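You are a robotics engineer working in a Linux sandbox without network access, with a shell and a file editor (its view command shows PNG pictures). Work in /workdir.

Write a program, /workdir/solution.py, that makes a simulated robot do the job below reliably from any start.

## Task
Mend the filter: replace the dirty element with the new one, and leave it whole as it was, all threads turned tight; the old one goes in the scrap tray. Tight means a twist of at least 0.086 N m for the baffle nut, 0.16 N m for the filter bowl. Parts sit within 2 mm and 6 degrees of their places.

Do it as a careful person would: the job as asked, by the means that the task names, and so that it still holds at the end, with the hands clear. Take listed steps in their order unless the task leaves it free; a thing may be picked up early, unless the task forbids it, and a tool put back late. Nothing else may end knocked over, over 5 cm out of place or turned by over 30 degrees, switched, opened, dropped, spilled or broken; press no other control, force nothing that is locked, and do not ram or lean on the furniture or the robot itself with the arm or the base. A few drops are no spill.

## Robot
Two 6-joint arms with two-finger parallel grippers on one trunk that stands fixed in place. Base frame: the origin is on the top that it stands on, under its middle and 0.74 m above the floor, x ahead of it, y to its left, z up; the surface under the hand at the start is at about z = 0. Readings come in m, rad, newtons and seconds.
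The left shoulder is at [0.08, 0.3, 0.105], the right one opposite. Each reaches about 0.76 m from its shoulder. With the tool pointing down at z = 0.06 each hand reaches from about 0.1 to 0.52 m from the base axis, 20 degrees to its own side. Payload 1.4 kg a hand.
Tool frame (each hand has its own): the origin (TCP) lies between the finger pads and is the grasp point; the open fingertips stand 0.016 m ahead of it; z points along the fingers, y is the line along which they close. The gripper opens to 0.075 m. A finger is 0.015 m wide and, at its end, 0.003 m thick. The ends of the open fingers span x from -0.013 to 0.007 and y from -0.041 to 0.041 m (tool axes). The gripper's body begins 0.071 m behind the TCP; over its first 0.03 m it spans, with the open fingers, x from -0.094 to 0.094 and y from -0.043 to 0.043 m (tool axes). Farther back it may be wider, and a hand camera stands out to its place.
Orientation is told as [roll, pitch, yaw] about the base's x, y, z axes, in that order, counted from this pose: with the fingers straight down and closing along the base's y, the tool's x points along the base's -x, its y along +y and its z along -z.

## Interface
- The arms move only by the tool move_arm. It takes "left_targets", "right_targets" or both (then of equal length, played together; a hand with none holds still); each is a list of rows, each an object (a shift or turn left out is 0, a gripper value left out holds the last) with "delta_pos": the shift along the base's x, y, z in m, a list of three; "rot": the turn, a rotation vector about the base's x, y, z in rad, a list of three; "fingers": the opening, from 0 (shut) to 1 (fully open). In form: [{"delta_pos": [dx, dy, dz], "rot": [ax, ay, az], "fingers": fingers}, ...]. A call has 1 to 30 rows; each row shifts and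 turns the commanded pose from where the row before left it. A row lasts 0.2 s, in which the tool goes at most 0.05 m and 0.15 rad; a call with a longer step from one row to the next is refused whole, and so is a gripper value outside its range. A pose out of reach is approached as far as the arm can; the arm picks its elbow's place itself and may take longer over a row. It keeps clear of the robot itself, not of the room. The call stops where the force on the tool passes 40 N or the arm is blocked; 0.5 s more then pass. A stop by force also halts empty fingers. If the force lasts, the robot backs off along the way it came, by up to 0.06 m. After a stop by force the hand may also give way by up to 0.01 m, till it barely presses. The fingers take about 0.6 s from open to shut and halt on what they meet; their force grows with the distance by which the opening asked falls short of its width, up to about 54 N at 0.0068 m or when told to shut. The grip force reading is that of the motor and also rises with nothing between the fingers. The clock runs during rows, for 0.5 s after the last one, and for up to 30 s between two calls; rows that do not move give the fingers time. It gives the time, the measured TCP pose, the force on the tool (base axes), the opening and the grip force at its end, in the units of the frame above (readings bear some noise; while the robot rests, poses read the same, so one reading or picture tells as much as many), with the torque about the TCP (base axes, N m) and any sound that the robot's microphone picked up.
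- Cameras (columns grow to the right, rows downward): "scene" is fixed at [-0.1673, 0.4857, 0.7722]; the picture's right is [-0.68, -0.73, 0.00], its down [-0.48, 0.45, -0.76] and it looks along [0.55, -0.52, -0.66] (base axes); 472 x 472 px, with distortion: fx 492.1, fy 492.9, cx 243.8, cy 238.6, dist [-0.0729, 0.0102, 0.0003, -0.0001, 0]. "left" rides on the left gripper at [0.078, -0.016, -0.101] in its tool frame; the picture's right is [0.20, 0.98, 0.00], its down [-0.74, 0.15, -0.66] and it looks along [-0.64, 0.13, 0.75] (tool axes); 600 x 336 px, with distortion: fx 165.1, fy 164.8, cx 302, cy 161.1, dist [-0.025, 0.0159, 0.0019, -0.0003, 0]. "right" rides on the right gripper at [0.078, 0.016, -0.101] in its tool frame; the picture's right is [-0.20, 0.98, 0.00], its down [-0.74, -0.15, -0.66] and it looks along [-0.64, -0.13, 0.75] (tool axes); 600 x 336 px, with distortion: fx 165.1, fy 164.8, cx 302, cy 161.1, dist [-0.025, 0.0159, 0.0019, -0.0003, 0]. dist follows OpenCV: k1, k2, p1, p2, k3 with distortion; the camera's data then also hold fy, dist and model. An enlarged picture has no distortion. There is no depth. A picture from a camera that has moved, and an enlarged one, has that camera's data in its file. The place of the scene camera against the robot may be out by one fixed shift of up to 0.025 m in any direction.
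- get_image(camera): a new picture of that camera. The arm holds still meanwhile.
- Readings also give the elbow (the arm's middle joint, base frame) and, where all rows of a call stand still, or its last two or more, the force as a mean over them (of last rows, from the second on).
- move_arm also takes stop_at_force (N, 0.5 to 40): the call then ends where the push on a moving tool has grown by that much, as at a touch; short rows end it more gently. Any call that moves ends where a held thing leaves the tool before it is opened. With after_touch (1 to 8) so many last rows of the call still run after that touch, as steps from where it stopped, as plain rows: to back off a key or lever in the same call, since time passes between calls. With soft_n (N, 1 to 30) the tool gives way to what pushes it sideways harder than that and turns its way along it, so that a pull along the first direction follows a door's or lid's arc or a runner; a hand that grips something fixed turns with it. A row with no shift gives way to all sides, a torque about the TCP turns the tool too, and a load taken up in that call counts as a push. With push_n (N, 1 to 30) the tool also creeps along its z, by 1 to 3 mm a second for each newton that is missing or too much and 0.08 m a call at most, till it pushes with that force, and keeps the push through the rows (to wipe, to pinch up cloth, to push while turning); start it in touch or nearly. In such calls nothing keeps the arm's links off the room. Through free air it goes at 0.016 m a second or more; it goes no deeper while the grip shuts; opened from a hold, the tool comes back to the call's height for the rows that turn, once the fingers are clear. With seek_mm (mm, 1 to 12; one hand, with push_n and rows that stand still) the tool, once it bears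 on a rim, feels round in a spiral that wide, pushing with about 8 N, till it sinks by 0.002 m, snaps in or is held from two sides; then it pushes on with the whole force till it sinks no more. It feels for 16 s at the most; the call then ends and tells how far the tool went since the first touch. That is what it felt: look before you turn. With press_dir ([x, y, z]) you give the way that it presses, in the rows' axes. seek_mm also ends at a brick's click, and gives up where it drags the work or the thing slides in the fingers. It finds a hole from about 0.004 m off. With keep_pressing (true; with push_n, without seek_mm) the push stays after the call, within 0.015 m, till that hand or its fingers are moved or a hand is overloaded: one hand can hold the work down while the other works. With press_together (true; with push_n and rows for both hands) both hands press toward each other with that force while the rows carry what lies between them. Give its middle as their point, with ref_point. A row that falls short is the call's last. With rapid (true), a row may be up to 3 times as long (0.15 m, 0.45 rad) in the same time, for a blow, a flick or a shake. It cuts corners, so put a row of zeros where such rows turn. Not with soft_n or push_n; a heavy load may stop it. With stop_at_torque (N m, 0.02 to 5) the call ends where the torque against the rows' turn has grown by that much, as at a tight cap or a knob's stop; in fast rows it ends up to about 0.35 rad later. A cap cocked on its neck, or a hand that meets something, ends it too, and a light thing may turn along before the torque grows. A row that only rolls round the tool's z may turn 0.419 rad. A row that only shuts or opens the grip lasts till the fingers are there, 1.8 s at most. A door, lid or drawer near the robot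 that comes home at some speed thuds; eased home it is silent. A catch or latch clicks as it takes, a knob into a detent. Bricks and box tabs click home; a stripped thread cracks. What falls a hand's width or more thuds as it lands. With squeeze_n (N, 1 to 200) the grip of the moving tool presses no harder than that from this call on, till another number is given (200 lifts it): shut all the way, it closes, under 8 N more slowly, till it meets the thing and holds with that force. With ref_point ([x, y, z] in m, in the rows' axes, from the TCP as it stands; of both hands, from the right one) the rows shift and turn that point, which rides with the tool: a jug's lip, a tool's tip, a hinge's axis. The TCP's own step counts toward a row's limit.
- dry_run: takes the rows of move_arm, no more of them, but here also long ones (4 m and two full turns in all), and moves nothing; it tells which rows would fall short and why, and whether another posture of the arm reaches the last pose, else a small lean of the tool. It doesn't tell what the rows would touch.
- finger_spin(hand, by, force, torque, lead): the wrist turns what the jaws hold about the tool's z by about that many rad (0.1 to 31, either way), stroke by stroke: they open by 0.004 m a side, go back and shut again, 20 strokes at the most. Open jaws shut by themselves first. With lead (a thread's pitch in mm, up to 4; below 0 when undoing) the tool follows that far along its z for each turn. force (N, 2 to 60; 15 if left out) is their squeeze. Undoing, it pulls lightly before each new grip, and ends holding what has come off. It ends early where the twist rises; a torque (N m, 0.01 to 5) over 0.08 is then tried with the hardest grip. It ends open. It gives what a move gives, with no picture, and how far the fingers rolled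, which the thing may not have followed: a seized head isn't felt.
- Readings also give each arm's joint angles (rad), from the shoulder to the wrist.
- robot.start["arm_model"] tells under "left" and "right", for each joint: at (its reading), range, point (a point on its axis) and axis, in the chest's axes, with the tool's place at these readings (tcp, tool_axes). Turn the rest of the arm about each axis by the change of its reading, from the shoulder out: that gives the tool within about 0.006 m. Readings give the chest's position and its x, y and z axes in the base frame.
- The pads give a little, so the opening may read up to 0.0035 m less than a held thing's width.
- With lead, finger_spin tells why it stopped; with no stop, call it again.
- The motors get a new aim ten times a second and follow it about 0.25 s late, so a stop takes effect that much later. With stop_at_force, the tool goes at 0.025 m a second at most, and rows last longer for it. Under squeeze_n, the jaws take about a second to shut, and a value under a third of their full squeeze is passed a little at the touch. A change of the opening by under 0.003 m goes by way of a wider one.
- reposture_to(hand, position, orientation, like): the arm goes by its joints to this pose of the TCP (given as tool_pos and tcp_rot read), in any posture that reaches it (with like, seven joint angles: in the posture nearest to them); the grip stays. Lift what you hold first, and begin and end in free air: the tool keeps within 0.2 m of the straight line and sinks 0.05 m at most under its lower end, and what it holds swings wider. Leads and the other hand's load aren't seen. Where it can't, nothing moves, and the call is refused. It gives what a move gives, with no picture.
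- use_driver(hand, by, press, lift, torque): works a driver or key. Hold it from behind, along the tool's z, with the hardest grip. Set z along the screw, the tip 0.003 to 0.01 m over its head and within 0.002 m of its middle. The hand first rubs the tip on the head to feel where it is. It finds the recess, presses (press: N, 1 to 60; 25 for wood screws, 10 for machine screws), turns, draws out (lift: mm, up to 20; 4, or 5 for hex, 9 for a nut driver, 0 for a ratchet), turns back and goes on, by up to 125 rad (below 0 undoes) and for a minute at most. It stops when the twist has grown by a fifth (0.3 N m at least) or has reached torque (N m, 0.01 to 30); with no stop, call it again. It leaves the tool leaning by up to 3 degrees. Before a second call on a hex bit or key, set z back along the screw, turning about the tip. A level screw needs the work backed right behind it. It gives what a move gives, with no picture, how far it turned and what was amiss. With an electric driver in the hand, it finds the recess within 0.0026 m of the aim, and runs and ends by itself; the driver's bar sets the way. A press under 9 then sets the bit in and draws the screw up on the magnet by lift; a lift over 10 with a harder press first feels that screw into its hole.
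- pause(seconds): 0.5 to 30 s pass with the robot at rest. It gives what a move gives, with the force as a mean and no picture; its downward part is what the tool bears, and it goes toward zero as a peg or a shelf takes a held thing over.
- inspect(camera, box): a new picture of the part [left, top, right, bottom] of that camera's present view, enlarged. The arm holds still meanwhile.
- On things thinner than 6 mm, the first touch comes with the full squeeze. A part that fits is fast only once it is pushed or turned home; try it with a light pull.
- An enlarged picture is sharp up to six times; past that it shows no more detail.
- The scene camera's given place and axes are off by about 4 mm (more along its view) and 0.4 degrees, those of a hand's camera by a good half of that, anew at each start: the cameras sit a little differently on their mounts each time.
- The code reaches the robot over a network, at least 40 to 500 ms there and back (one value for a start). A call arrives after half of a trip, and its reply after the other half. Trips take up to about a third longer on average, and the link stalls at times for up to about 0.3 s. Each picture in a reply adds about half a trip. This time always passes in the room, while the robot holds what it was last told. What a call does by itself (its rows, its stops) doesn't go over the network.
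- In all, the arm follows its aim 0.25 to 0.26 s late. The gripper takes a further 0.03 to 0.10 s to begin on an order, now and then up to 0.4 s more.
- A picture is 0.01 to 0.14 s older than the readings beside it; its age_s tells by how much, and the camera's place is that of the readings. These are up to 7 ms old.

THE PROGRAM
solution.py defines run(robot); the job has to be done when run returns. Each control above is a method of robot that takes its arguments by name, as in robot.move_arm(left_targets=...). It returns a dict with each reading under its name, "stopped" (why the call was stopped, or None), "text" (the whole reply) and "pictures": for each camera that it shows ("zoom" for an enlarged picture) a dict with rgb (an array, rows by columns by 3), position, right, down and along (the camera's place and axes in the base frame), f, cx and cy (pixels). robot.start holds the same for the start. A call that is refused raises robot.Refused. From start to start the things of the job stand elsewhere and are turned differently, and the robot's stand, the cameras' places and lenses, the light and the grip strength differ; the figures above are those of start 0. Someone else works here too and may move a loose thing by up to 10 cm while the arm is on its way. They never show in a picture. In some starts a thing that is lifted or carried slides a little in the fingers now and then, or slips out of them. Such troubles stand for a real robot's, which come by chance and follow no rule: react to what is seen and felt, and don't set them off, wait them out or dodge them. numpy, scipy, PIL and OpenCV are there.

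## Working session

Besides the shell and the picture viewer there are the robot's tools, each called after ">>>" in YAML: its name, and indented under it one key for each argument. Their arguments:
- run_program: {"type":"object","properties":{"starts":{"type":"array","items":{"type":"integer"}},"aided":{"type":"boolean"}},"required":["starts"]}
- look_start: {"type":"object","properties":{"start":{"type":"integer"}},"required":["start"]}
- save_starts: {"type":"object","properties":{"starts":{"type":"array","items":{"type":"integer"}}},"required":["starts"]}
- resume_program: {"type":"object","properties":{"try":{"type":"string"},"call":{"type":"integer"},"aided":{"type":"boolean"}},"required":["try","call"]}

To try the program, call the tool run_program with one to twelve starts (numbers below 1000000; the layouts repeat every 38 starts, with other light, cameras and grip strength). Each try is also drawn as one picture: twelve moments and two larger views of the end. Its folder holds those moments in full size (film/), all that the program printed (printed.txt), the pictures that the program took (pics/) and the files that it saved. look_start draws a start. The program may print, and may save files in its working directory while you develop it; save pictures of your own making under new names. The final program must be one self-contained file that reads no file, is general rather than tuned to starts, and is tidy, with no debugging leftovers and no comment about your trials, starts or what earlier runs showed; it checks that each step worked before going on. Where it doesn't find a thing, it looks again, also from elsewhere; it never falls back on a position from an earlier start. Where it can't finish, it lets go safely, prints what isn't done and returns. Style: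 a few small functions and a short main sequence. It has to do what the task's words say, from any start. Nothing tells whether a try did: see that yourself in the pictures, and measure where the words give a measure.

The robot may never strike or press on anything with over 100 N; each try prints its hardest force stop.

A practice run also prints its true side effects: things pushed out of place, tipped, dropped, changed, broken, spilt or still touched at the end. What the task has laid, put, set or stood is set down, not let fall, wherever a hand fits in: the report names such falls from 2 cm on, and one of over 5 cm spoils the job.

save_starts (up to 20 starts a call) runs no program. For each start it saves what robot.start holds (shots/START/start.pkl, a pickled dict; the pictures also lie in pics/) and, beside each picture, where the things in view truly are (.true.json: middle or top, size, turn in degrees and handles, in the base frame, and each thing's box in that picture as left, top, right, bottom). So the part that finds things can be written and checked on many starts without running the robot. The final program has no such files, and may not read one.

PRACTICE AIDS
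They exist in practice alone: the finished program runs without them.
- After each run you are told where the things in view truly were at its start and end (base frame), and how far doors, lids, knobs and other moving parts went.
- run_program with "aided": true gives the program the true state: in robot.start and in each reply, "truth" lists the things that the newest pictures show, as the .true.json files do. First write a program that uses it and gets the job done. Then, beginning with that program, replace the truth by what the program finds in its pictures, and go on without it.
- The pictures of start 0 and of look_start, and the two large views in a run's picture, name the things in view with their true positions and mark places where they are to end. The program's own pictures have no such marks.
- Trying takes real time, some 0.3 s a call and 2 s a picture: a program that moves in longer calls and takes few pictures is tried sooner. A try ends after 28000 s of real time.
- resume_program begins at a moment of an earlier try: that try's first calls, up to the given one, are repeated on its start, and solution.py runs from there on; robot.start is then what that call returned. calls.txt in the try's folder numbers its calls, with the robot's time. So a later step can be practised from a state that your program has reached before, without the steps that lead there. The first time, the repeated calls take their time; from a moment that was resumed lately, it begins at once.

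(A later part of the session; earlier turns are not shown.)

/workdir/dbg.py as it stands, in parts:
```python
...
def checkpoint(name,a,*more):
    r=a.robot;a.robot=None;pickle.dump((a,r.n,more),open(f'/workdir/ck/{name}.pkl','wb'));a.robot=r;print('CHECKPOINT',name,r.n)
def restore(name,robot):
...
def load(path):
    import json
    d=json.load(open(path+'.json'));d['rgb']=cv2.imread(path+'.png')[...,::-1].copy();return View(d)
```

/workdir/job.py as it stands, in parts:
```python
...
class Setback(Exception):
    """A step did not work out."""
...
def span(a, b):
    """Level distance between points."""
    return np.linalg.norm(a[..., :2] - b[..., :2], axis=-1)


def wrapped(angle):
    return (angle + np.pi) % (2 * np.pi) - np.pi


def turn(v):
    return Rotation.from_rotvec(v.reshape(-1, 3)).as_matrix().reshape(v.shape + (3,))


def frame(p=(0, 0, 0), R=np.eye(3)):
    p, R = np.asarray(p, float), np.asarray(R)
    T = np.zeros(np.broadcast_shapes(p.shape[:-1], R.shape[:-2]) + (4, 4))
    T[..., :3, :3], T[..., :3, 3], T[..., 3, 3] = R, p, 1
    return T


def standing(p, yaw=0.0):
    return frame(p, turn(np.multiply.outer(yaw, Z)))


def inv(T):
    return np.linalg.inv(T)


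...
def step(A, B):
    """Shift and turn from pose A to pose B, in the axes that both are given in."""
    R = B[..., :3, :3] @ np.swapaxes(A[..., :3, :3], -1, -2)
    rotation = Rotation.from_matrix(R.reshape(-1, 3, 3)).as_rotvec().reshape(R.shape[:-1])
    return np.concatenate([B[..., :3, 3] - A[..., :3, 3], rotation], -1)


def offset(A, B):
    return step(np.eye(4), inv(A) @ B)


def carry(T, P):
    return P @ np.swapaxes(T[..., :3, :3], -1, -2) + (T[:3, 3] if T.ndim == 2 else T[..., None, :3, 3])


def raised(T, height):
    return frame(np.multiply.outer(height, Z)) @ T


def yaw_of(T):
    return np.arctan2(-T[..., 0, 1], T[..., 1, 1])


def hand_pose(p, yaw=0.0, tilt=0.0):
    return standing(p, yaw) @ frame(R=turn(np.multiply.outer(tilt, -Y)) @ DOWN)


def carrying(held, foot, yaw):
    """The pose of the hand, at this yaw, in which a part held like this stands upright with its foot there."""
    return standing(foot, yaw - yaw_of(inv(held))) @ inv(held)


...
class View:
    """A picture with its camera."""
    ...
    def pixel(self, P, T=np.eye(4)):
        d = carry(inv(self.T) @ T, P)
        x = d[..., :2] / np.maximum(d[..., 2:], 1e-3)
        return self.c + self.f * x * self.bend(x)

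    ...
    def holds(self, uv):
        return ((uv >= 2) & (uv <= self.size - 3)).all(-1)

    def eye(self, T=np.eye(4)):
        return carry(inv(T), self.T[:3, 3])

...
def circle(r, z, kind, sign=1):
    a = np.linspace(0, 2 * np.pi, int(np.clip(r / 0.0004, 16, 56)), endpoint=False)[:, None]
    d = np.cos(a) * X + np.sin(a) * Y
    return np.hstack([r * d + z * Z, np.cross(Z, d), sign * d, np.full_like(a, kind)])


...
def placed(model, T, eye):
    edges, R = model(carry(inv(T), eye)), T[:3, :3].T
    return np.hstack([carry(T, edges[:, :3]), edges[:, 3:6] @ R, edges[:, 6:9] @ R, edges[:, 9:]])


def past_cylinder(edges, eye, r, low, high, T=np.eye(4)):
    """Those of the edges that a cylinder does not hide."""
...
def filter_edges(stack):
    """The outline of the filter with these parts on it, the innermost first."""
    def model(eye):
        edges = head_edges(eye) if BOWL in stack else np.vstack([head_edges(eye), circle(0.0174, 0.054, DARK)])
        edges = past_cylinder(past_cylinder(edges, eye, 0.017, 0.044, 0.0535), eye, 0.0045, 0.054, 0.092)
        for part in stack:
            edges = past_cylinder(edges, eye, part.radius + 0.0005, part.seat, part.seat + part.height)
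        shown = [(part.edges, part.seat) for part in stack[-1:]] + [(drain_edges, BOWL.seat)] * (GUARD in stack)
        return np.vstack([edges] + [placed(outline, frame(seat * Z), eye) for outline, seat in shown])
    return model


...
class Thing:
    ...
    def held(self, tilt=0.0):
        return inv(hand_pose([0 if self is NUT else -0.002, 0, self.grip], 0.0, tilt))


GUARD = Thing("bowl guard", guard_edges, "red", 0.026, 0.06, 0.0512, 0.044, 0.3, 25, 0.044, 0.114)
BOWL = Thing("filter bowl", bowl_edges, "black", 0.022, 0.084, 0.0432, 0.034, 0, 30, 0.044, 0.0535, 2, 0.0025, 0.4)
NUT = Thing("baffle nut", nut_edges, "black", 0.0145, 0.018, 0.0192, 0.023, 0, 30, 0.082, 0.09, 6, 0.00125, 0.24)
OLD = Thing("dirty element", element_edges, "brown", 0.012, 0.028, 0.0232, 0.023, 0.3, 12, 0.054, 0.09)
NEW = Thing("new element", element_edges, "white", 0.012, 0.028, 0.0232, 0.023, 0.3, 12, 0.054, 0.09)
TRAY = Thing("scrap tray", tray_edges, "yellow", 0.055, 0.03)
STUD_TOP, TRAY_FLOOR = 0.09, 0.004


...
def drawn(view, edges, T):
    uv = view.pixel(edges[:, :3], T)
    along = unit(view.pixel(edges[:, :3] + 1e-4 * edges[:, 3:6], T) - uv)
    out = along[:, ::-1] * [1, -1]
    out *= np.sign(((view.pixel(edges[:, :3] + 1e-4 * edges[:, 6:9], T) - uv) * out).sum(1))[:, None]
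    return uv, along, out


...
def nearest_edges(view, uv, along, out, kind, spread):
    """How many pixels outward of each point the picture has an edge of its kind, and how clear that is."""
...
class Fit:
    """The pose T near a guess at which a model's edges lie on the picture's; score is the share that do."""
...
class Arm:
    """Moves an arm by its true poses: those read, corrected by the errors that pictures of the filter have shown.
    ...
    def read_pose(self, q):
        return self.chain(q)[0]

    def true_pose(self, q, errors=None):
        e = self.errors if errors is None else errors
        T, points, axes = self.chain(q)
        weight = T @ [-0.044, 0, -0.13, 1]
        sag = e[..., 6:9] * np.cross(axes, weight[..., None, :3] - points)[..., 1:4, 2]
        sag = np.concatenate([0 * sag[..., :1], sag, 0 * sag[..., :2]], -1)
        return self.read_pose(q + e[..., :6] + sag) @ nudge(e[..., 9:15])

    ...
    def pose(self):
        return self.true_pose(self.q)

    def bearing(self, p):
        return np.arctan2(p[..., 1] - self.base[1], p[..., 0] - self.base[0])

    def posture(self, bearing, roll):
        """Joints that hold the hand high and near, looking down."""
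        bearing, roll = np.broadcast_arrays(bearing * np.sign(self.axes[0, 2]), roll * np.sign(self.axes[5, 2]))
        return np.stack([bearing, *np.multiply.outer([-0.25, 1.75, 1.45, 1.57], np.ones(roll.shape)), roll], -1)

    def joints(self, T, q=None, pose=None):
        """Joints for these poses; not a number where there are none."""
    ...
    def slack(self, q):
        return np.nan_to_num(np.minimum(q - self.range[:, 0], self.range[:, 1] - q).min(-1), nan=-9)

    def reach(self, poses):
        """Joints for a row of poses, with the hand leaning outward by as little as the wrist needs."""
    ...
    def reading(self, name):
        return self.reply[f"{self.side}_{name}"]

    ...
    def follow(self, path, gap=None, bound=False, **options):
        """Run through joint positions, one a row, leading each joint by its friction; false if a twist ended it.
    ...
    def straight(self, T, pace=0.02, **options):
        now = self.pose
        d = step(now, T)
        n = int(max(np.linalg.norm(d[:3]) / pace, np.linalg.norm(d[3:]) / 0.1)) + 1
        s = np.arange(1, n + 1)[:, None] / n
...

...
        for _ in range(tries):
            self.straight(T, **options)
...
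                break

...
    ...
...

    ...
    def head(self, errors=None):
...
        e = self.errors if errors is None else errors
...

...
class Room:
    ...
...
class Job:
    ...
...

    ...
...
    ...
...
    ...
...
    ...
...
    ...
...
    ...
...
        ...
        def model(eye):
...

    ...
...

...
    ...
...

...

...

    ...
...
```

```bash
            rows = [{"delta_pos": d[:3].tolist(), "rot": d[3:].tolist()} for d in step(poses[:-1], poses[1:])]
            if gap is not None:
                rows[0]["fingers"] = min(gap / 0.075, 1.0)
            if stopped := self.send(rows, **options):
                if "stop_at_torque" in options:
                    return False
                raise Setback(stopped)
            self.aim = aims[-1] if bound else self.q + self.FRICTION * self.drag
        return True

    def straight(self, T, pace=0.02, **options):
        now = self.pose
        d = step(now, T)
        n = int(max(np.linalg.norm(d[:3]) / pace, np.linalg.norm(d[3:]) / 0.1)) + 1
        s = np.arange(1, n + 1)[:, None] / n
        self.follow(self.joints(frame(now[:3, 3] + s * d[:3], turn(s * d[3:]) @ now[:3, :3])), **options)

    def settle(self, T, within=0.0008, tries=3, **options):
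        for _ in range(tries):
            self.straight(T, **options)
            if span(self.pose[:3, 3], T[:3, 3]) < within:
                break

    def swing(self, stops, **options):
        """Go by the joints through these joint positions, at an even pace."""
        dense = np.vstack([np.linspace(a, b, 8) for a, b in zip([self.q, *stops], stops)])
        poses = self.read_pose(dense)
        sizes = np.linalg.norm(step(poses[:-1], poses[1:]).reshape(-1, 2, 3), axis=2)
        rows = np.r_[0, np.cumsum((sizes / [0.032, 0.12]).max(1))]
        at = np.linspace(0, rows[-1], int(rows[-1]) + 2)[1:]
        self.follow(np.transpose([np.interp(at, rows, joint) for joint in dense.T]), **options)

    def fingers(self, gap, **options):
        self.send([{"fingers": min(gap / 0.075, 1.0)}], **options)

    def look(self, at=None, radius=None):
        """A picture from the hand, whole or enlarged about a point, with the camera's corrected place."""
        self.lens.T = self.pose @ self.mount
        if at is None:
            picture = self.robot.get_image(camera=self.side)["pictures"][self.side]
        else:
            size = self.lens.size
            half = np.clip(radius * self.lens.f[0] / carry(inv(self.lens.T), at)[2], 28, size[1] / 2) * size / size[1]
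            middle = np.clip(self.lens.pixel(at), half, size - half)
            box = np.round(np.r_[middle - half, middle + half]).astype(int).tolist()
            picture = self.robot.inspect(camera=self.side, box=box)["pictures"]["zoom"]
        view = View(picture)
        view.T = self.lens.T
        view.table = self.table = view.table_tone() if self.table is None else self.table
        return view

    def find_mount(self):
        """Measure where the camera sits from the fingers in its picture."""
        view, gap = self.look(self.pose[:3, 3], 0.04), self.reading("finger_gap")
        fit = Fit(view, lambda eye: finger_edges(gap), self.pose, [0.003] * 3 + [1e-4] * 3, search=30)
        if fit.score > 0.5:
            self.mount = inv(fit.T) @ view.T
        return fit.score > 0.5

    def head(self, errors=None):
        """The filter's place."""
        e = self.errors if errors is None else errors
        return standing(e[..., 15:] * [1, 1, 0], e[..., 17])

    def calibrate(self, view, model, search=0, least=0.45):
        """Fit the filter in a fresh picture and correct the errors by it, as in a Kalman filter."""
        def seen(errors):
            return inv(self.true_pose(self.q, errors) @ self.mount) @ self.head(errors)

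        def slopes(errors):
            return offset(seen(errors), seen(errors + 1e-5 * np.eye(18))).T / 1e-5

        doubt = self.doubt + np.diag(np.r_[[0.002] * 6, [0] * 3, [0.0003] * 3, [0] * 6] ** 2)
        H = slopes(self.errors)
        fit = Fit(view, model, self.head(), H @ doubt @ H.T + np.diag([0.001] * 3 + [0.005] * 3) ** 2, search)
        if fit.score > least:
            measured, errors = inv(view.T) @ fit.T, self.errors
            noise = fit.cov + np.diag([0.0002] * 3 + [0.004] * 3) ** 2
            for _ in range(3):
                H = slopes(errors)
                gain = doubt @ H.T @ np.linalg.inv(H @ doubt @ H.T + noise)
                errors = self.errors + gain @ (offset(seen(errors), measured) + H @ (errors - self.errors))
            self.errors, self.doubt = errors, doubt - gain @ H @ doubt
        return fit.score > least

    def sight_filter(self):
        """Look for the filter by its red guard from where the hand is, and take its place from the picture."""
        for spot in self.look().spots(GUARD, 0.08)[:3]:
            view, model = self.look(spot - 0.03 * Z, 0.1), filter_edges([BOWL, GUARD])
            guesses = standing(spot * [1, 1, 0], np.arange(8) * np.pi / 4)
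            fit = best_fit(view, model, guesses, [0.02, 0.02, 0.02, 0.05, 0.05, 0.3], search=45, spread=8)
            if fit.score > 0.5:
                self.errors[15:] = *fit.T[:2, 3], yaw_of(fit.T)
                return self.calibrate(view, model, search=60)
        return False


# What stands in the way


def hand_points(gap):
    """Points on the outside of the hand, in the tool's frame."""
    finger = [(0.006, 0.003, 0.016), (-0.003, 0.003, 0.016), (-0.013, 0.006, 0), (-0.03, 0.01, -0.02), (-0.05, 0.015, -0.038),
              (-0.072, 0.018, -0.047), (-0.096, 0.02, -0.05), (0.006, 0.012, -0.02), (0.006, 0.028, -0.055)]
    fingers = [(x, s * (gap / 2 + y), z) for x, y, z in finger for s in (1, -1)]
    body = [(x, y, -0.06) for x in np.linspace(-0.094, 0.008, 5) for y in (-0.043, 0, 0.043)]
    camera = [(x, y, -0.09) for x in (0.04, 0.07, 0.1) for y in (-0.035, 0, 0.035)]
    return np.array(fingers + body + camera)


class Room:
    """A map of where bare table has been seen. Anything else is taken to rise steeply from its border."""

    CELL, CORNER = 0.005, np.array([-0.1, -0.9, 0])

    def __init__(self):
        self.cells = self.CORNER + self.CELL * np.dstack([*np.indices((170, 360)), np.zeros((170, 360))])
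        self.bare = np.zeros(self.cells.shape[:2], bool)
        self.margin = np.zeros(self.bare.shape)

    def note(self, view, head):
        uv = view.pixel(self.cells)
        seen = (view.shows("table", uv) | view.shows("yellow", uv)) & (span(self.cells, view.eye()) < 0.5)
        self.bare |= ndimage.binary_opening(seen, np.ones((3, 3)))
        unknown = ~self.bare & (self.cells[..., 0] > 0.12) & (span(self.cells, head) > 0.06)
        unknown = ndimage.binary_opening(unknown, np.ones((7, 7)))
        self.margin = self.CELL * (ndimage.distance_transform_edt(~unknown) - ndimage.distance_transform_edt(unknown))

    def clearance(self, P, posts):
        """Distance of points from the unknown and from upright cylinders, given as (foot, radius, height)."""
        cell = np.clip((P - self.CORNER)[..., :2] / self.CELL + 0.5, 0, np.array(self.bare.shape) - 1).astype(int)
        room = self.margin[cell[..., 0], cell[..., 1]] + np.maximum(P[..., 2] - 0.02, 0) / 2
        for foot, radius, height in posts:
            room = np.minimum(room, np.hypot(np.maximum(span(P, foot) - radius, 0), np.maximum(P[..., 2] - height, 0)))
        return room


# The job

LOOKOUTS = [(0, 1.4), (0, -1.4), (0, 0), (0.7, 0.7), (-0.7, -0.7), (0.7, -1.4), (-0.7, 1.4), (1.1, 0), (-1.1, 0)]
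SWEEP = 1.9  # a stroke rolls the hand from this far to one side to as far to the other
YAWS = np.linspace(-1.8, 1.8, 13)


class Job:
    def __init__(self, robot):
        self.arms = [Arm(robot, side) for side in ("left", "right")]
        self.arm, self.room = self.arms[0], Room()
        self.stack = [OLD, NUT, BOWL, GUARD]  # on the filter
        self.place = {}  # of the loose things
        self.load = self.held = None  # the part in the hand, and its pose in the tool's frame

    @property
    def axis(self):
        return self.arm.head()[:3, 3]

    @property
    def top(self):
        return max([STUD_TOP] + [part.seat + part.height for part in self.stack])

    @property
    def foot(self):
        return (self.arm.pose @ self.held)[:3, 3]

    def over(self, z, roll):
        """The hand's pose that brings the foot of its part onto the filter's axis, rolled from straight ahead."""
        return carrying(self.held, self.axis + np.multiply.outer(z, Z), self.arm.bearing(self.axis) + roll)

    # Finding the way

    def posts(self, without=None):
        posts = [(np.zeros(3), 0.065, 1), (self.axis, 0.04, 0.045)] + [(arm.base, 0.055, 0.15) for arm in self.arms]
        posts += [(arm.pose[:3, 3], 0.07, 1) for arm in self.arms if arm is not self.arm]
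        if without is not self.stack:
            posts += [(self.axis, max([0.005] + [part.radius for part in self.stack]), self.top)]
        for thing, T in self.place.items():
            if thing is TRAY:
                posts += [(p, 0.002, TRAY.height) for p in carry(T, tray_edges(np.zeros(3))[::3, :3])]
            elif thing is not without:
                posts.append((T[:3, 3], thing.radius, thing.height))
        return posts

    def choose(self, poses, cost, gap, lift, without=None):
        """The index of the cheapest of these poses that the arm reaches, also lifted, with room around the hand."""
        arm = self.arm
        slack = arm.slack(arm.joints(np.array([poses, raised(poses, lift)]))).min(0)
        room = self.room.clearance(carry(poses, hand_points(gap)), self.posts(without)).min(-1)
        cost = cost + 150 * np.maximum(0.02 - room, 0) + 10 * np.maximum(0.08 - slack, 0)
        cost = np.where((slack > 0.02) & (room > 0.003), cost, np.inf)
        if np.isinf(cost).all():
            raise Setback("the hand has no room or does not reach")
        return np.unravel_index(cost.argmin(), cost.shape)

    def travel(self, goal, gap=None):
        """Go up, across over everything, and down to a pose."""
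        arm, now = self.arm, self.arm.pose
        hang = (np.linalg.norm(self.held[:3, 3]) + 0.005 if self.load else 0.016)
        level = max(self.top + hang + 0.015, goal[2, 3]) if span(now[:3, 3], goal[:3, 3]) > 0.015 else goal[2, 3]
        up = arm.reach(raised(now, np.linspace(0, level - now[2, 3], 4)[1:])) if now[2, 3] < level else arm.q[None]
        down = arm.reach(raised(goal, np.linspace(level - goal[2, 3], 0, 4)))
        s = np.linspace(0, 1, 9)[1:-1, None]
        ways = up[-1] + s * (down[0] - up[-1]) - np.multiply.outer([0, 0.1, 0.2, 0.3], np.sin(np.pi * s) * np.eye(6)[1])
        points = np.vstack([hand_points(arm.reading("finger_gap")), hang * Z])
        room = self.room.clearance(carry(arm.true_pose(ways), points), self.posts()).min((1, 2))
        arm.swing([*up, *ways[np.minimum(room, 0.012).argmax()], *down], gap=gap)

    # Looking

    def choose_arm(self):
        for arm in self.arms:
            arm.swing([arm.q - 0.25 * np.eye(6)[1]])
        for bearing, roll in LOOKOUTS:
            near = {}
            for arm in self.arms:
                arm.swing([arm.posture(bearing, -roll * np.sign(arm.base[1]))], gap=0.075)
                if arm.sight_filter() and span(arm.head()[:3, 3], arm.base) < 0.42:
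                    near[arm] = span(arm.head()[:3, 3], arm.base)
            if near:
                return min(near, key=near.get)
        raise Setback("the filter is not to be seen")

    def measure_arm(self):
        """Picture the filter from several sides to learn the arm's errors."""
        arm, good = self.arm, 0
        for height, roll, tilt in [(0.19, 0, 0.3), (0.17, 1.5, 0), (0.17, 0, 0.55), (0.17, -1.5, 0)] * 2:
            arm.swing(arm.reach(hand_pose(self.axis + height * Z, arm.bearing(self.axis) + roll, tilt)[None]))
            good += self.see_filter(search=60, radius=0.085) or arm.sight_filter()
            if good == 4:
                return
        raise Setback("the filter cannot be measured")

    def survey(self):
        self.arm = arm = self.choose_arm()
        for idle in set(self.arms) - {arm}:
            idle.swing([idle.posture(0, 0)])
        for bearing, roll in LOOKOUTS:
            if arm.find_mount():
                break
            arm.swing([arm.posture(bearing, roll)])
        self.measure_arm()
        self.search([NEW, TRAY], least=3)

    def search(self, things, least=0):
        """Look from here and then from one lookout after another, mapping the table, until these things are found."""
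        for count, (bearing, roll) in enumerate(LOOKOUTS + LOOKOUTS[:1]):
            view = self.arm.look()
            self.room.note(view, self.axis)
            for thing in list(things):
                spots = [spot for spot in view.spots(thing, thing.height / 2) if span(spot, self.axis) > 0.045]
                if any(self.recognise(thing, spot * [1, 1, 0]) for spot in spots[:3]):
                    things.remove(thing)
            if not things and count >= least:
                return
            self.travel(self.arm.true_pose(self.arm.posture(bearing, roll)))
        raise Setback(f"the {things[0].name} is not to be seen")

    def recognise(self, thing, foot):
        """Measure a loose thing that should stand about there; false if it does not."""
        view = self.arm.look(foot + thing.height / 2 * Z, max(thing.radius, thing.height / 2) + 0.035)
        yaws = np.arange(6) * np.pi / 6 if thing is TRAY else [yaw_of(self.place.get(thing, np.eye(4)))]
        doubt = [0.008, 0.008, 0.003, 0.01, 0.01, 0.3 if thing is TRAY else 1e-4]
        fit = best_fit(view, thing.edges, standing(foot, yaws), doubt, search=54)
        found = fit.score > 0.5 and view.shows(thing.colour, fit.inside).mean() > 0.2
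        if found:
            self.place[thing] = standing(fit.T[:3, 3], yaw_of(fit.T))
        return found

    def see_filter(self, search=0, radius=0.065):
        arm, whole = self.arm, filter_edges(self.stack)

        def model(eye):
            if not self.load:
                return whole(eye)
            return past_cylinder(whole(eye), eye, self.load.radius + 0.001, 0, self.load.height, load)

        load = inv(arm.head()) @ arm.pose @ self.held if self.load else None
        return arm.calibrate(arm.look(self.axis + 0.04 * Z, radius), model, search)

    def check_grip(self):
        if abs(self.arm.reading("finger_gap") - self.load.width) > 0.003:
            raise Setback(f"the {self.load.name} is not in the fingers as it should be")

    def see_load(self):
        """Measure how the part sits in the fingers."""
        self.check_grip()
        part, guess = self.load, self.arm.pose @ self.held
        view = self.arm.look(carry(guess, part.height / 2 * Z), part.height / 2 + 0.025)
        axes = np.kron(np.eye(2), self.held[:3, :3].T)
        doubt = axes @ np.diag([0.003, 0.0005, 0.003, 0.01, 0.06, 0.01]) ** 2 @ axes.T
        fit = Fit(view, part.edges, guess, doubt, search=36)
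        if fit.score > 0.4:
            self.held = inv(self.arm.pose) @ fit.T

    # Taking and putting

    def grip(self, part):
        self.arm.fingers(0, squeeze_n=part.squeeze)
        self.load = part
        self.check_grip()

    def release(self):
        self.arm.fingers(self.load.width + 0.018)
        self.load = None

    def rise(self, height):
        self.arm.swing(self.arm.reach(raised(self.arm.pose, np.linspace(0, height, 4)[1:])))

    def pick_up(self, part):
        arm, gap, hover = self.arm, part.width + 0.03, part.height - part.grip + 0.035
        tilts = part.tilt + np.array([0, 0.2, 0.4, -0.3, -0.5])[:, None]
        for _ in range(3):
            foot = self.place[part][:3, 3]
            poses = carrying(part.held(tilts), foot, arm.bearing(foot) + YAWS)
            grasp = poses[self.choose(poses, 4 * abs(tilts - part.tilt) + 0.3 * abs(YAWS), gap, 0.02, without=part)]
            self.travel(raised(grasp, hover), gap)
            if self.recognise(part, foot):
                break
            self.search([part])
        else:
            raise Setback(f"the {part.name} does not stay in one place")
        grasp[:3, 3] += self.place[part][:3, 3] - foot
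        arm.straight(raised(grasp, hover - 0.02))
        arm.settle(grasp, within=0.0015, tries=2, pace=0.01)
        self.held = inv(grasp) @ self.place[part]
        self.grip(part)
        del self.place[part]

    def take_off(self, part):
        arm, ahead = self.arm, self.arm.bearing(self.axis)
        rolls = np.array([-SWEEP]) if part.turns else YAWS
        tilts = part.tilt + np.array([0] if part.turns else [0, 0.15, 0.3])[:, None]
        poses = carrying(part.held(tilts), self.axis + part.seat * Z, ahead + rolls)
        clear = max([STUD_TOP] + [inner.seat + inner.height for inner in self.stack[:-1]]) + 0.005
        gap = part.width + 0.03
        grasp = poses[self.choose(poses, 2 * tilts + 0.5 * abs(rolls), gap, clear - part.seat, without=self.stack)]
        self.travel(raised(grasp, self.top + 0.025 - grasp[2, 3]), gap)
        self.see_filter(search=24)
        self.held, roll = inv(grasp) @ standing(poses[0, 0, :3, 3] * 0 + self.axis + part.seat * Z), yaw_of(grasp) - ahead
E
echo
```

```text
(no output)
```

```bash
cd /workdir && python3 - <<'E'
s=open('job.py').read()
s=s[:s.index("    def take_off(self, part):")]
s=s.replace('''    """The outline of the filter with these parts on it, the innermost first."""''','''    """The outline of the filter with these parts on it, the innermost first, each at its height."""''')
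s=s.replace('''        for part in stack:
            edges = past_cylinder(edges, eye, part.radius + 0.0005, part.seat, part.seat + part.height)
        shown = [(part.edges, part.seat) for part in stack[-1:]] + [(drain_edges, BOWL.seat)] * (GUARD in stack)
        return np.vstack([edges] + [placed(outline, frame(seat * Z), eye) for outline, seat in shown])''','''        for part, z in stack.items():
            edges = past_cylinder(edges, eye, part.radius + 0.0005, z, z + part.height)
        shown = [(part.edges, z) for part, z in stack.items()][-1:] + [(drain_edges, BOWL.seat)] * (GUARD in stack)
        return np.vstack([edges] + [placed(outline, frame(z * Z), eye) for outline, z in shown])''')
s=s.replace("filter_edges([BOWL, GUARD])","filter_edges(WHOLE)")
s=s.replace("STUD_TOP, TRAY_FLOOR = 0.09, 0.004\n","WHOLE = {part: part.seat for part in (OLD, NUT, BOWL, GUARD)}\nSTUD_TOP, TRAY_FLOOR = 0.09, 0.004\n")
s=s.replace("self.stack = [OLD, NUT, BOWL, GUARD]  # on the filter","self.stack = dict(WHOLE)  # the parts on the filter, with the heights of their feet")
s=s.replace("[part.seat + part.height for part in self.stack])\n\n    @property\n    def foot","[z + part.height for part, z in self.stack.items()])\n\n    @property\n    def roll(self):\n        return wrapped(yaw_of(self.arm.pose) - self.arm.bearing(self.axis))\n\n    @property\n    def foot")
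s=s.replace("self.arm.fingers(self.load.width + 0.018)","self.arm.fingers(self.load.width + OPENING)")
s=s.replace("self.arm, part.width + 0.03, part","self.arm, part.width + OPENING, part")
s=s.replace("YAWS = np.linspace(-1.8, 1.8, 13)\n","YAWS = np.linspace(-1.8, 1.8, 13)\nOPENING = 0.026  # by how much the open fingers are wider than the part\n")
s+='''    def take_off(self, part):
        arm, ahead, foot = self.arm, self.arm.bearing(self.axis), self.axis + self.stack[part] * Z
        rolls = np.array([-SWEEP]) if part.turns else YAWS
        tilts = part.tilt + np.array([0] if part.turns else [0, 0.15, 0.3])[:, None]
        clear = max([STUD_TOP] + [z + inner.height for inner, z in self.stack.items() if inner is not part]) + 0.005
        poses, gap = carrying(part.held(tilts), foot, ahead + rolls), part.width + OPENING
        grasp = poses[self.choose(poses, 2 * tilts + 0.5 * abs(rolls), gap, clear - foot[2], without=self.stack)]
        self.held, roll = inv(grasp) @ standing(foot), wrapped(yaw_of(grasp) - ahead)
        self.travel(raised(grasp, self.top + 0.025 - grasp[2, 3]), gap)
        self.see_filter(search=24)
        arm.settle(self.over(foot[2], roll), within=0.0015, tries=2, pace=0.012)
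        self.grip(part)
        if part.turns:
            self.unscrew(part)
        arm.straight(self.over(clear, self.roll), pace=0.008)
        self.check_grip()
        del self.stack[part]

    def bring(self, feet, cost):
        """Carry the part to just over the best of these spots; gives that spot and the hand's yaw."""
        yaws = self.arm.bearing(feet)[:, None] + YAWS
        poses = carrying(self.held, feet[:, None], yaws)
        best = self.choose(poses, cost[:, None] + 0.3 * abs(YAWS), self.load.width + OPENING, 0.02)
        self.travel(raised(poses[best], 0.045))
        return feet[best[0]], yaws[best]

    def set_down(self, foot, yaw):
        arm, part = self.arm, self.load
        self.see_load()
        arm.swing(arm.reach(raised(carrying(self.held, foot, yaw), np.array([0.03, 0.012]))))
        arm.straight(carrying(self.held, foot - 0.005 * Z, yaw), pace=0.004, bound=True)
        if self.foot[2] > foot[2] + 0.006:
            raise Setback(f"something lies under the {part.name}")
        self.place[part] = standing([*self.foot[:2], foot[2]], yaw_of(arm.pose @ self.held))
        self.release()
        self.rise(part.height - part.grip + 0.035)
        if not self.recognise(part, self.place[part][:3, 3]):
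            raise Setback(f"the {part.name} does not stand where it was put")

    def park(self, part):
        feet = self.room.cells[::4, ::4].reshape(-1, 3)
        room, stretch = self.room.clearance(feet, self.posts()), abs(span(feet, self.arm.base) - 0.27)
        fair = (room > part.radius + 0.02) & (stretch < 0.09) & (feet[:, 0] > 0.14) & (span(feet, self.axis) > 0.11)
        fair &= span(feet, self.place[TRAY][:3, 3]) > TRAY.radius
        cost = (30 * np.maximum(0.08 - room, 0) + 2 * span(feet, self.axis) + 3 * stretch)[fair]
        best = cost.argsort()[:12]
        self.set_down(*self.bring(feet[fair][best], cost[best]))

    def scrap(self, part):
        inside = np.array([(x, y, TRAY_FLOOR) for x in (-0.018, 0, 0.018) for y in (-0.01, 0, 0.01)])
        for _ in range(3):
            tray = self.place[TRAY]
            foot, yaw = self.bring(carry(tray, inside), 30 * span(inside, np.zeros(3)))
            if self.recognise(TRAY, tray[:3, 3]):
                return self.set_down(foot + self.place[TRAY][:3, 3] - tray[:3, 3], yaw)
            self.search([TRAY])
        raise Setback("the tray does not stay in one place")

    # Threads and seats

    def stroke(self, z, roll, **options):
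        """Roll the hand about the filter's axis, easing in and out."""
        start = self.roll
        s = (1 - np.cos(np.linspace(0, np.pi, int(abs(roll - start) / 0.27) + 2)[1:])) / 2
        return self.arm.follow(self.arm.joints(self.over(z, start + s * (roll - start))), rapid=True, **options)

    def regrip(self, part, roll):
        self.release()
        self.held = part.held()
        self.stroke(self.stack[part], roll)
        if span(self.foot, self.axis) > 0.0015:
            self.arm.straight(self.over(self.stack[part], roll))
        self.grip(part)

    def comes_off(self):
        """Pull lightly; a part that its thread holds is let down again."""
        before = self.arm.pose
        self.arm.straight(raised(before, 0.007), pace=0.004, bound=True)
        if self.arm.pose[2, 3] - before[2, 3] > 0.004:
            return True
        self.arm.straight(before)
        return False

    def unscrew(self, part):
        for _ in range(2 * part.turns + 4):
            self.stack[part] = min(self.stack[part] + part.pitch * SWEEP / np.pi, part.seat + part.turns * part.pitch)
            self.stroke(self.stack[part], SWEEP)
            if self.comes_off():
                return
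            self.regrip(part, -SWEEP)
        raise Setback(f"the {part.name} does not come off")

    def tighten(self, part):
        """Turn on in small steps; true once the twist has read tight twice running."""
        count = 0
        for roll in np.arange(self.roll, -SWEEP - 0.1, -0.06)[1:9]:
            self.arm.follow(self.arm.joints(self.over(self.stack[part], roll))[None], bound=True)
            count = count + 1 if self.arm.reading("moment")[2] > part.twist else 0
            if count == 2:
                return True
        return False

    def screw_home(self, part):
        turned = 2 * SWEEP
        for _ in range(2 * part.turns + 4):
            self.regrip(part, SWEEP)
            self.stack[part] = max(self.stack[part] - part.pitch * SWEEP / np.pi, part.seat)
            easy = self.stroke(self.stack[part], -SWEEP, bound=True, stop_at_torque=0.6 * part.twist)
            tight = not easy and self.tighten(part)
            turned += SWEEP - self.roll
            if tight and turned > 0.75 * 2 * np.pi * part.turns:
                self.stack[part] = part.seat
                return
            if tight:
                raise Setback(f"the {part.name} jams before it is home")
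        raise Setback(f"the {part.name} does not get tight")

    def press_home(self, part):
        self.arm.heard = ""
        for depth in (0.005, 0.01, 0.015) if part is GUARD else (0.004,):
            self.arm.straight(self.over(part.seat - depth, self.roll), pace=0.005, bound=True)
            if "snap" in self.arm.heard:
                break
        if self.foot[2] > part.seat + 0.004:
            raise Setback(f"the {part.name} does not go down to its seat")
        self.stack[part] = part.seat

    def enters(self, part, roll, aside):
        """Lower the part onto the filter; true if it has gone on, or its thread has caught."""
        self.arm.settle(frame(aside) @ self.over(part.mouth + 0.004, roll), pace=0.012)
        self.arm.straight(frame(aside) @ self.over(part.mouth - 0.009, roll), pace=0.003, bound=True)
        self.check_grip()
        if not part.turns:
            return self.foot[2] < part.mouth - 0.005
        self.stroke(self.foot[2] - 0.004, -SWEEP, bound=True)
        if self.comes_off():
            return False
        self.stack[part] = part.seat + (part.turns - SWEEP / np.pi) * part.pitch
        return True

    def mount(self, part):
        hover, rolls = self.top + 0.01, np.array([SWEEP]) if part.turns else YAWS
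        if not part.turns:
            rolls = np.r_[rolls, wrapped(yaw_of(inv(self.held)) - self.arm.bearing(self.axis))]
        poses = self.over(part.seat, rolls)
        cost = abs(yaw_of(poses @ self.held)) if part is GUARD else abs(rolls)
        roll = rolls[self.choose(poses, cost, part.width + OPENING, hover - part.seat, without=self.stack)]
        for attempt in range(6):
            self.travel(self.over(hover, roll))
            self.see_load()
            self.see_filter(search=24)
            if self.enters(part, roll, turn(2.4 * attempt * Z) @ (0.0004 * attempt * X)):
                break
        else:
            raise Setback(f"the {part.name} does not go on")
        (self.screw_home if part.turns else self.press_home)(part)
        self.release()
        self.rise(self.top + 0.025 - self.arm.pose[2, 3])
        self.check_seat(part)

    def check_seat(self, part):
        self.see_filter(search=24)
        seat = self.arm.head() @ frame(part.seat * Z)
        view = self.arm.look(carry(seat, part.height / 2 * Z), part.height / 2 + 0.025)
        fit = Fit(view, part.edges, seat, [0.001, 0.001, 0.004, 0.01, 0.01, 1e-4], search=24)
        if fit.score < 0.35 or fit.T[2, 3] > part.seat + 0.004:
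            raise Setback(f"the {part.name} is not seen in its seat")

    # Whole steps

    def recover(self, part):
        """Get the hand free and clear after a setback, standing down what it still holds."""
        if self.load and part not in self.stack and self.arm.reading("finger_gap") > part.width - 0.003:
            self.rise(0.04)
            self.park(part)
        else:
            self.load = None
            self.arm.fingers(part.width + OPENING)
            self.rise(0.05)

    def move(self, part, deliver):
        """Take a part from where it is and deliver it, starting over after a setback."""
        for attempt in range(5):
            try:
                if attempt:
                    self.recover(part)
                if part not in self.stack and part not in self.place:
                    self.search([part])
                (self.take_off if part in self.stack else self.pick_up)(part)
                return deliver(part)
            except Setback as setback:
                print(f"Setback with the {part.name}: {setback}")
        raise Setback(f"too many setbacks with the {part.name}")

    def withdraw(self):
        if self.load:
            self.recover(self.load)
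        self.travel(self.arm.true_pose(self.arm.posture(0, 0)))


def steps(job):
    return [
        ("find the filter, the new element and the scrap tray", job.survey),
        ("take off the bowl guard", lambda: job.move(GUARD, job.park)),
        ("unscrew the filter bowl", lambda: job.move(BOWL, job.park)),
        ("unscrew the baffle nut", lambda: job.move(NUT, job.park)),
        ("put the dirty element in the scrap tray", lambda: job.move(OLD, job.scrap)),
        ("put on the new element", lambda: job.move(NEW, job.mount)),
        ("screw the baffle nut tight", lambda: job.move(NUT, job.mount)),
        ("screw the filter bowl tight", lambda: job.move(BOWL, job.mount)),
        ("put on the bowl guard", lambda: job.move(GUARD, job.mount)),
    ]


def run(robot):
    job = Job(robot)
    todo = steps(job)
    try:
        while todo:
            todo[0][1]()
            todo.pop(0)
        print("The filter is mended.")
    except (Setback, robot.Refused) as why:
        print(f"Stopped: {why}. Not done: " + "; ".join(name for name, _ in todo) + ".")
    try:
        job.withdraw()
    except (Setback, robot.Refused) as why:
        print(f"The hand could not withdraw: {why}")
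'''
open('job.py','w').write(s)
E
cat > wrap.py <<'E'
"""dev wrapper: logging, overlays, checkpoints"""
import sys,os,pickle,time,functools,traceback
sys.path.insert(0,'/workdir')
import numpy as np, cv2
import job as J
np.set_printoptions(linewidth=220,suppress=True,precision=3)
S=dict(n=0,truth={},job=None,k=0,t=0,depth=0,views=[])
LOG=open('log.txt','w')
def log(*a):
    print(f"[{S['n']} {S['t']:.0f}]",*a,file=LOG,flush=True)
class Count:
    def __init__(s,robot): s._r=robot;s.start=robot.start;s.Refused=robot.Refused;note(robot.start)
    def __getattr__(s,k):
        f=getattr(s._r,k)
        def g(**kw):
            S['n']+=1;r=f(**kw);note(r)
            if r.get('stopped'): log('  STOP',r['stopped'][:110])
            if 'heard' in r['text']: log('  HEARD',r['text'].partition('heard')[2][:60].split('\n')[0])
            return r
        return g
def note(r):
    S['t']=r.get('t',S['t'])
    for t in r.get('truth',[]):
        if 'centre' in t: S['truth'][t['name']]=(t['centre'],t['yaw'],t['tilt'],S['n'])
def tr(thing): return S['truth'].get(thing.name)
def mm(v): return (np.asarray(v)*1000).round(1).tolist()
_V=J.View.__init__
def vinit(self,picture,*a):
    _V(self,picture,*a);self.rgb=picture['rgb'];self.n=S['n']
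J.View.__init__=vinit
def overlay(view,model,T,k=1.5):
    im=cv2.resize(view.rgb,None,fx=k,fy=k,interpolation=cv2.INTER_CUBIC)
    e=model(view.eye(T));uv,al,out=J.drawn(view,e,T);m,w=J.nearest_edges(view,uv,al,out,e[:,9].astype(int),.7)
    for u,o,ww in zip(uv,m,w):
        if abs(u).max()<5000: cv2.circle(im,tuple(np.round((u+.5)*k-.5).astype(int).tolist()),1,(0,255,0) if ww>.4 and abs(o)<1 else (255,0,255),-1)
    return im
def report(view,model,guess,fit,tag):
    d=J.offset(guess,fit.T)
    log(f'  fit {tag} {fit.score:.2f} d',mm(fit.T[:3,3]-guess[:3,3]),np.degrees(d[3:]).round(1).tolist())
    os.makedirs('ov',exist_ok=True);cv2.imwrite(f'ov/{view.n:03d}_{tag}.jpg',overlay(view,model,fit.T)[...,::-1])
_F=J.Fit.__init__
def finit(self,view,model,guess,*a,**k):
    _F(self,view,model,guess,*a,**k);self.guess=guess
    if not S.get('quiet'): report(view,model,guess,self,sys._getframe(1).f_code.co_name)
J.Fit.__init__=finit
_B=J.best_fit
def bfit(view,model,*a,**k):
    S['quiet']=1;f=_B(view,model,*a,**k);S['quiet']=0;report(view,model,f.guess,f,sys._getframe(1).f_code.co_name);return f
J.best_fit=bfit
_L=J.Arm.look
def look(self,*a,**k):
    v=_L(self,*a,**k);S['views'].append((v.n,self.side,v.T,v.table,self.pose));return v
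J.Arm.look=look
def state(j):
    a=j.arm;r=a.reply;T=a.pose;s=f"tcp {mm(T[:3,3])} roll {j.roll:.2f} lean {np.degrees(np.arccos(-T[2,2])):.0f} gap {a.reading('finger_gap')} F {a.reading('wrist_force')} Mz {a.reading('moment')[2]}"
    if j.load: s+=f" foot-axis {mm(j.foot-j.axis)}"
    return s
def traced(cls,name,full=True):
    f=getattr(cls,name)
    @functools.wraps(f)
    def g(self,*a,**k):
        args=[x.name for x in a if isinstance(x,J.Thing)]
        try: r=f(self,*a,**k)
        except J.Setback as e:
            if not hasattr(e,'seen'): e.seen=1;log('SETBACK in',name,e,state(self))
            raise
        things=[x for x in a if isinstance(x,J.Thing)] or ([self.load] if self.load else [])
        extra=''
        if name in('recognise','see_load','check_seat') and things:
            t=things[0];T=self.arm.pose@self.held if name=='see_load' else self.place.get(t)
            extra=f"est {None if T is None else mm(J.carry(T,t.height/2*J.Z))} true {tr(t)}"
            if name=='see_load': extra+=f" held {mm(self.held[:3,3])} {np.degrees(self.held[:2,2]).round(1).tolist()}"
        log(name,*args,'' if r is None or not isinstance(r,(bool,np.bool_)) else bool(r),state(self) if full else '',extra)
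        return r
    setattr(cls,name,g)
for n in 'travel grip comes_off tighten enters press_home stroke pick_up take_off set_down recover'.split():
    if hasattr(J.Job,n): traced(J.Job,n)
for n in 'recognise see_load check_seat search'.split(): traced(J.Job,n,False)
def draw_map(j,name):
    r=j.room;im=np.zeros(r.bare.shape+(3,),np.uint8);im[r.bare]=(90,60,30);im[r.margin<0]=(60,60,160);im[~r.bare&(r.margin>=0)]=(120,120,120)
    im=cv2.resize(im,None,fx=2,fy=2,interpolation=cv2.INTER_NEAREST)
    px=lambda p:tuple(int(v) for v in ((np.asarray(p)-r.CORNER)[1::-1]/r.CELL*2+1))
    for p,rad,h in j.posts(): cv2.circle(im,px(p),max(1,int(rad/r.CELL*2)),(0,255,255),1)
    for n,(c,yaw,*_) in S['truth'].items():
        cv2.circle(im,px(c),2,(0,255,0),-1)
        if 'leaflet' in n:
            R=J.turn(np.radians(yaw)*J.Z);cv2.polylines(im,[np.array([px(c+R@[x,y,0]) for x,y in((.21,.0965),(-.21,.0965),(-.21,-.0965),(.21,-.0965))])],True,(0,255,0))
    cv2.imwrite(name,im[::-1,::-1])
def checkpoint(j,name):
    rs=[a.robot for a in j.arms]
    for a in j.arms: a.robot=None
    pickle.dump((j,S['n'],S['truth']),open(f'ck_{name}.pkl','wb'))
    for a,r in zip(j.arms,rs): a.robot=r
J.Thing.__reduce__=lambda s:(thing_named,(s.name,))
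def thing_named(n): return next(t for t in (J.GUARD,J.BOWL,J.NUT,J.OLD,J.NEW,J.TRAY) if t.name==n)
def go(robot,first=0,last=99,ck=None,hook=None):
    robot=Count(robot)
    if ck:
        j,S['n'],S['truth']=pickle.load(open(ck,'rb'))
        for a in j.arms: a.robot=robot
    else: j=J.Job(robot)
    S['job']=j
    try:
        for i,(name,act) in list(enumerate(J.steps(j)))[first:last]:
            log('=== STEP',i,name);checkpoint(j,i)
            if hook: hook(j,i)
            act();draw_map(j,'map.png')
            if i==0: log('side',j.arm.side,'axis',mm(j.axis),'true',tr(J.GUARD))
        checkpoint(j,'end')
        if last>9: j.withdraw()
        print('DONE t',round(S['t']),'calls',S['n'])
    except Exception as e:
        log(traceback.format_exc());print('FAILED',repr(e)[:200],'t',round(S['t']),'call',S['n'])
    pickle.dump(S['views'],open('views.pkl','wb'))
E
cat > solution.py <<'E'
import sys; sys.path.insert(0,'/workdir')
import wrap
def run(robot):
    wrap.go(robot,last=1)
E
cat > /tmp/t.py <<'E'
import sys;sys.path.insert(0,'/workdir')
import job as J,pickle,numpy as np,time
np.set_printoptions(precision=3,suppress=True,linewidth=200)
class R: pass
r=R();r.start=pickle.load(open('/workdir/shots/12/start.pkl','rb'))
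j=J.Job(r);a=j.arm=j.arms[1];a.errors[15:17]=.268,-.375
print(a.posture(0,1.4),a.true_pose(a.posture(0,1.4))[:3,3],J.yaw_of(a.true_pose(a.posture(0,1.4))))
a.follow=lambda path,**k:print('follow',len(path),a.true_pose(path)[:,:3,3].round(3).tolist()[::3],a.slack(path).min())
j.room.margin+=1
t=time.time();j.travel(J.hand_pose([.3,-.1,.06],.5));print(time.time()-t)
part=J.NEW;foot=np.array([.138,-.249,0]);tilts=part.tilt + np.array([0, 0.2, 0.4, -0.3, -0.5])[:, None]
poses=J.carrying(part.held(tilts),foot,a.bearing(foot)+J.YAWS);print(poses.shape)
print(a.slack(a.joints(poses)));print(j.room.clearance(J.carry(poses,J.hand_points(.05)),j.posts()).min(-1))
t=time.time();print(j.choose(poses,4*abs(tilts-part.tilt)+.3*abs(J.YAWS),.05,.02),time.time()-t)
j.held=J.NUT.held();a.q=a.joints(j.over(.082,-1.9));print(j.roll);j.stroke(.082,1.9)
E
python3 /tmp/t.py
```

```text
[ 0.   -0.25  1.75  1.45  1.57 -1.4 ] [ 0.293 -0.343  0.201] 1.396827740861523
follow 11 [[0.305, -0.296, 0.155], [0.322, -0.211, 0.161], [0.308, -0.121, 0.16], [0.3, -0.1, 0.09]] 0.02910041813143671
0.015470027923583984
(5, 13, 4, 4)
[[ 0.153  0.327  0.365  0.35   0.337  0.328  0.325  0.328  0.337  0.35   0.365  0.327  0.154]
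 [-0.19   0.068  0.292  0.322  0.29   0.268  0.26   0.268  0.29   0.322  0.292  0.069 -0.189]
 [-0.459 -0.281 -0.071  0.185  0.216  0.218 -0.047  0.22   0.217  0.186 -0.07  -0.28  -0.458]
 [ 0.359  0.381  0.403  0.422  0.436  0.446  0.449  0.446  0.436  0.422  0.403  0.382  0.359]
 [ 0.353  0.401  0.446  0.458  0.462  0.463  0.463  0.463  0.462  0.458  0.446  0.401  0.353]]
[[0. 0. 0. 0. 0. 0. 0. 0. 0. 0. 0. 0. 0.]
 [0. 0. 0. 0. 0. 0. 0. 0. 0. 0. 0. 0. 0.]
 [0. 0. 0. 0. 0. 0. 0. 0. 0. 0. 0. 0. 0.]
 [0. 0. 0. 0. 0. 0. 0. 0. 0. 0. 0. 0. 0.]
 [0. 0. 0. 0. 0. 0. 0. 0. 0. 0. 0. 0. 0.]]Traceback (most recent call last):
  File "/tmp/t.py", line 14, in <module>
    t=time.time();print(j.choose(poses,4*abs(tilts-part.tilt)+.3*abs(J.YAWS),.05,.02),time.time()-t)
                        ~~~~~~~~^^^^^^^^^^^^^^^^^^^^^^^^^^^^^^^^^^^^^^^^^^^^^^^^^^^^^
  File "/workdir/job.py", line 735, in choose
    raise Setback("the hand has no room or does not reach")
job.Setback: the hand has no room or does not reach
```

```bash
cd /workdir && python3 - <<'E'
import job as J,pickle,numpy as np,cv2
s=pickle.load(open('shots/12/start.pkl','rb'));p=s['pictures']['scene'];v=J.View(p)
k=6;im=cv2.resize(p['rgb'],None,fx=k,fy=k,interpolation=cv2.INTER_CUBIC)
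for r,z in((.035,.03),(.035,.06),(.055,.0),(.055,.105)):
    for u in v.pixel(J.circle(r,z,0)[:,:3]+[.06,-.3,0]): cv2.circle(im,tuple(((u+.5)*k).astype(int).tolist()),2,(0,255,0) if r<.05 else (255,0,255),-1)
c=(v.pixel(np.array([.09,-.28,.07]))*k).astype(int);print(c)
cv2.imwrite('/tmp/s.png',im[max(c[1]-350,0):c[1]+350,max(c[0]-450,0):c[0]+350,::-1])
E
```

```text
[1692 1996]
```

View /tmp/s.png

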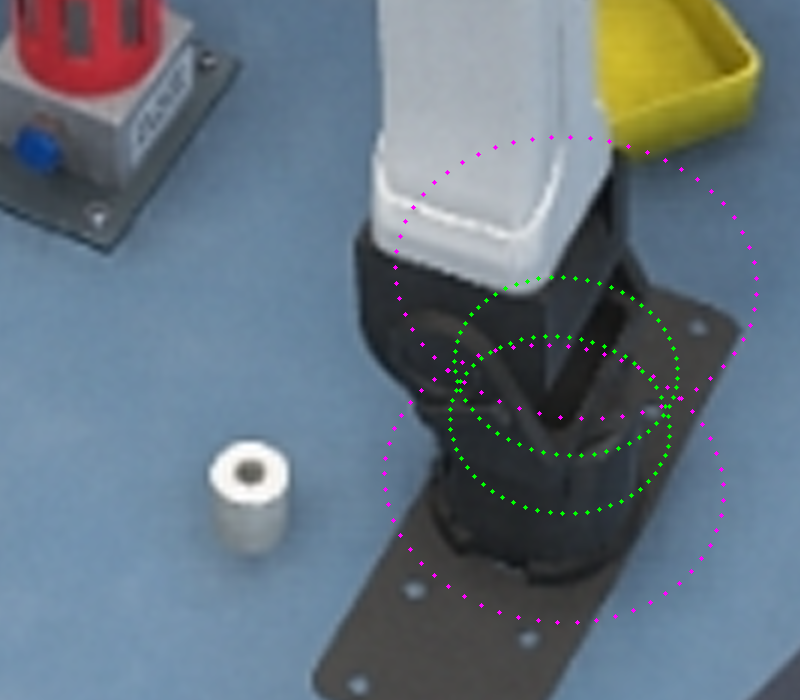

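```bash
cd /workdir && cat > solution.py <<'E'
import sys; sys.path.insert(0,'/workdir')
import wrap, job as J, numpy as np
def run(robot):
    wrap.go(robot,last=1)
    j=wrap.S['job'];a=j.arm
    if J.NEW in j.place and J.span(j.place[J.NEW][:3,3],a.base)<.12:
        a.swing([a.posture(0,0)])
        foot=j.place[J.NEW][:3,3];now=a.read_pose(a.q)
        for tilt in (.3,0,-.2,-.35,-.5):
            for y in np.linspace(-1.8,1.8,13):
                T=J.carrying(J.NEW.held(tilt),foot,a.bearing(foot)+y);q=a.joints(T)
                if a.slack(q)<0: continue
                d=J.step(now,a.read_pose(q))
                r=robot.dry_run(**{a.side+'_targets':[dict(delta_pos=d[:3].tolist(),rot=d[3:].tolist())]})
                wrap.log('dry',tilt,round(y,1),q.round(2),r['text'][:300].replace('\n',' | '),[k for k in r if k!='text'] if y==0 else '')
E
```

```text
(no output)
```

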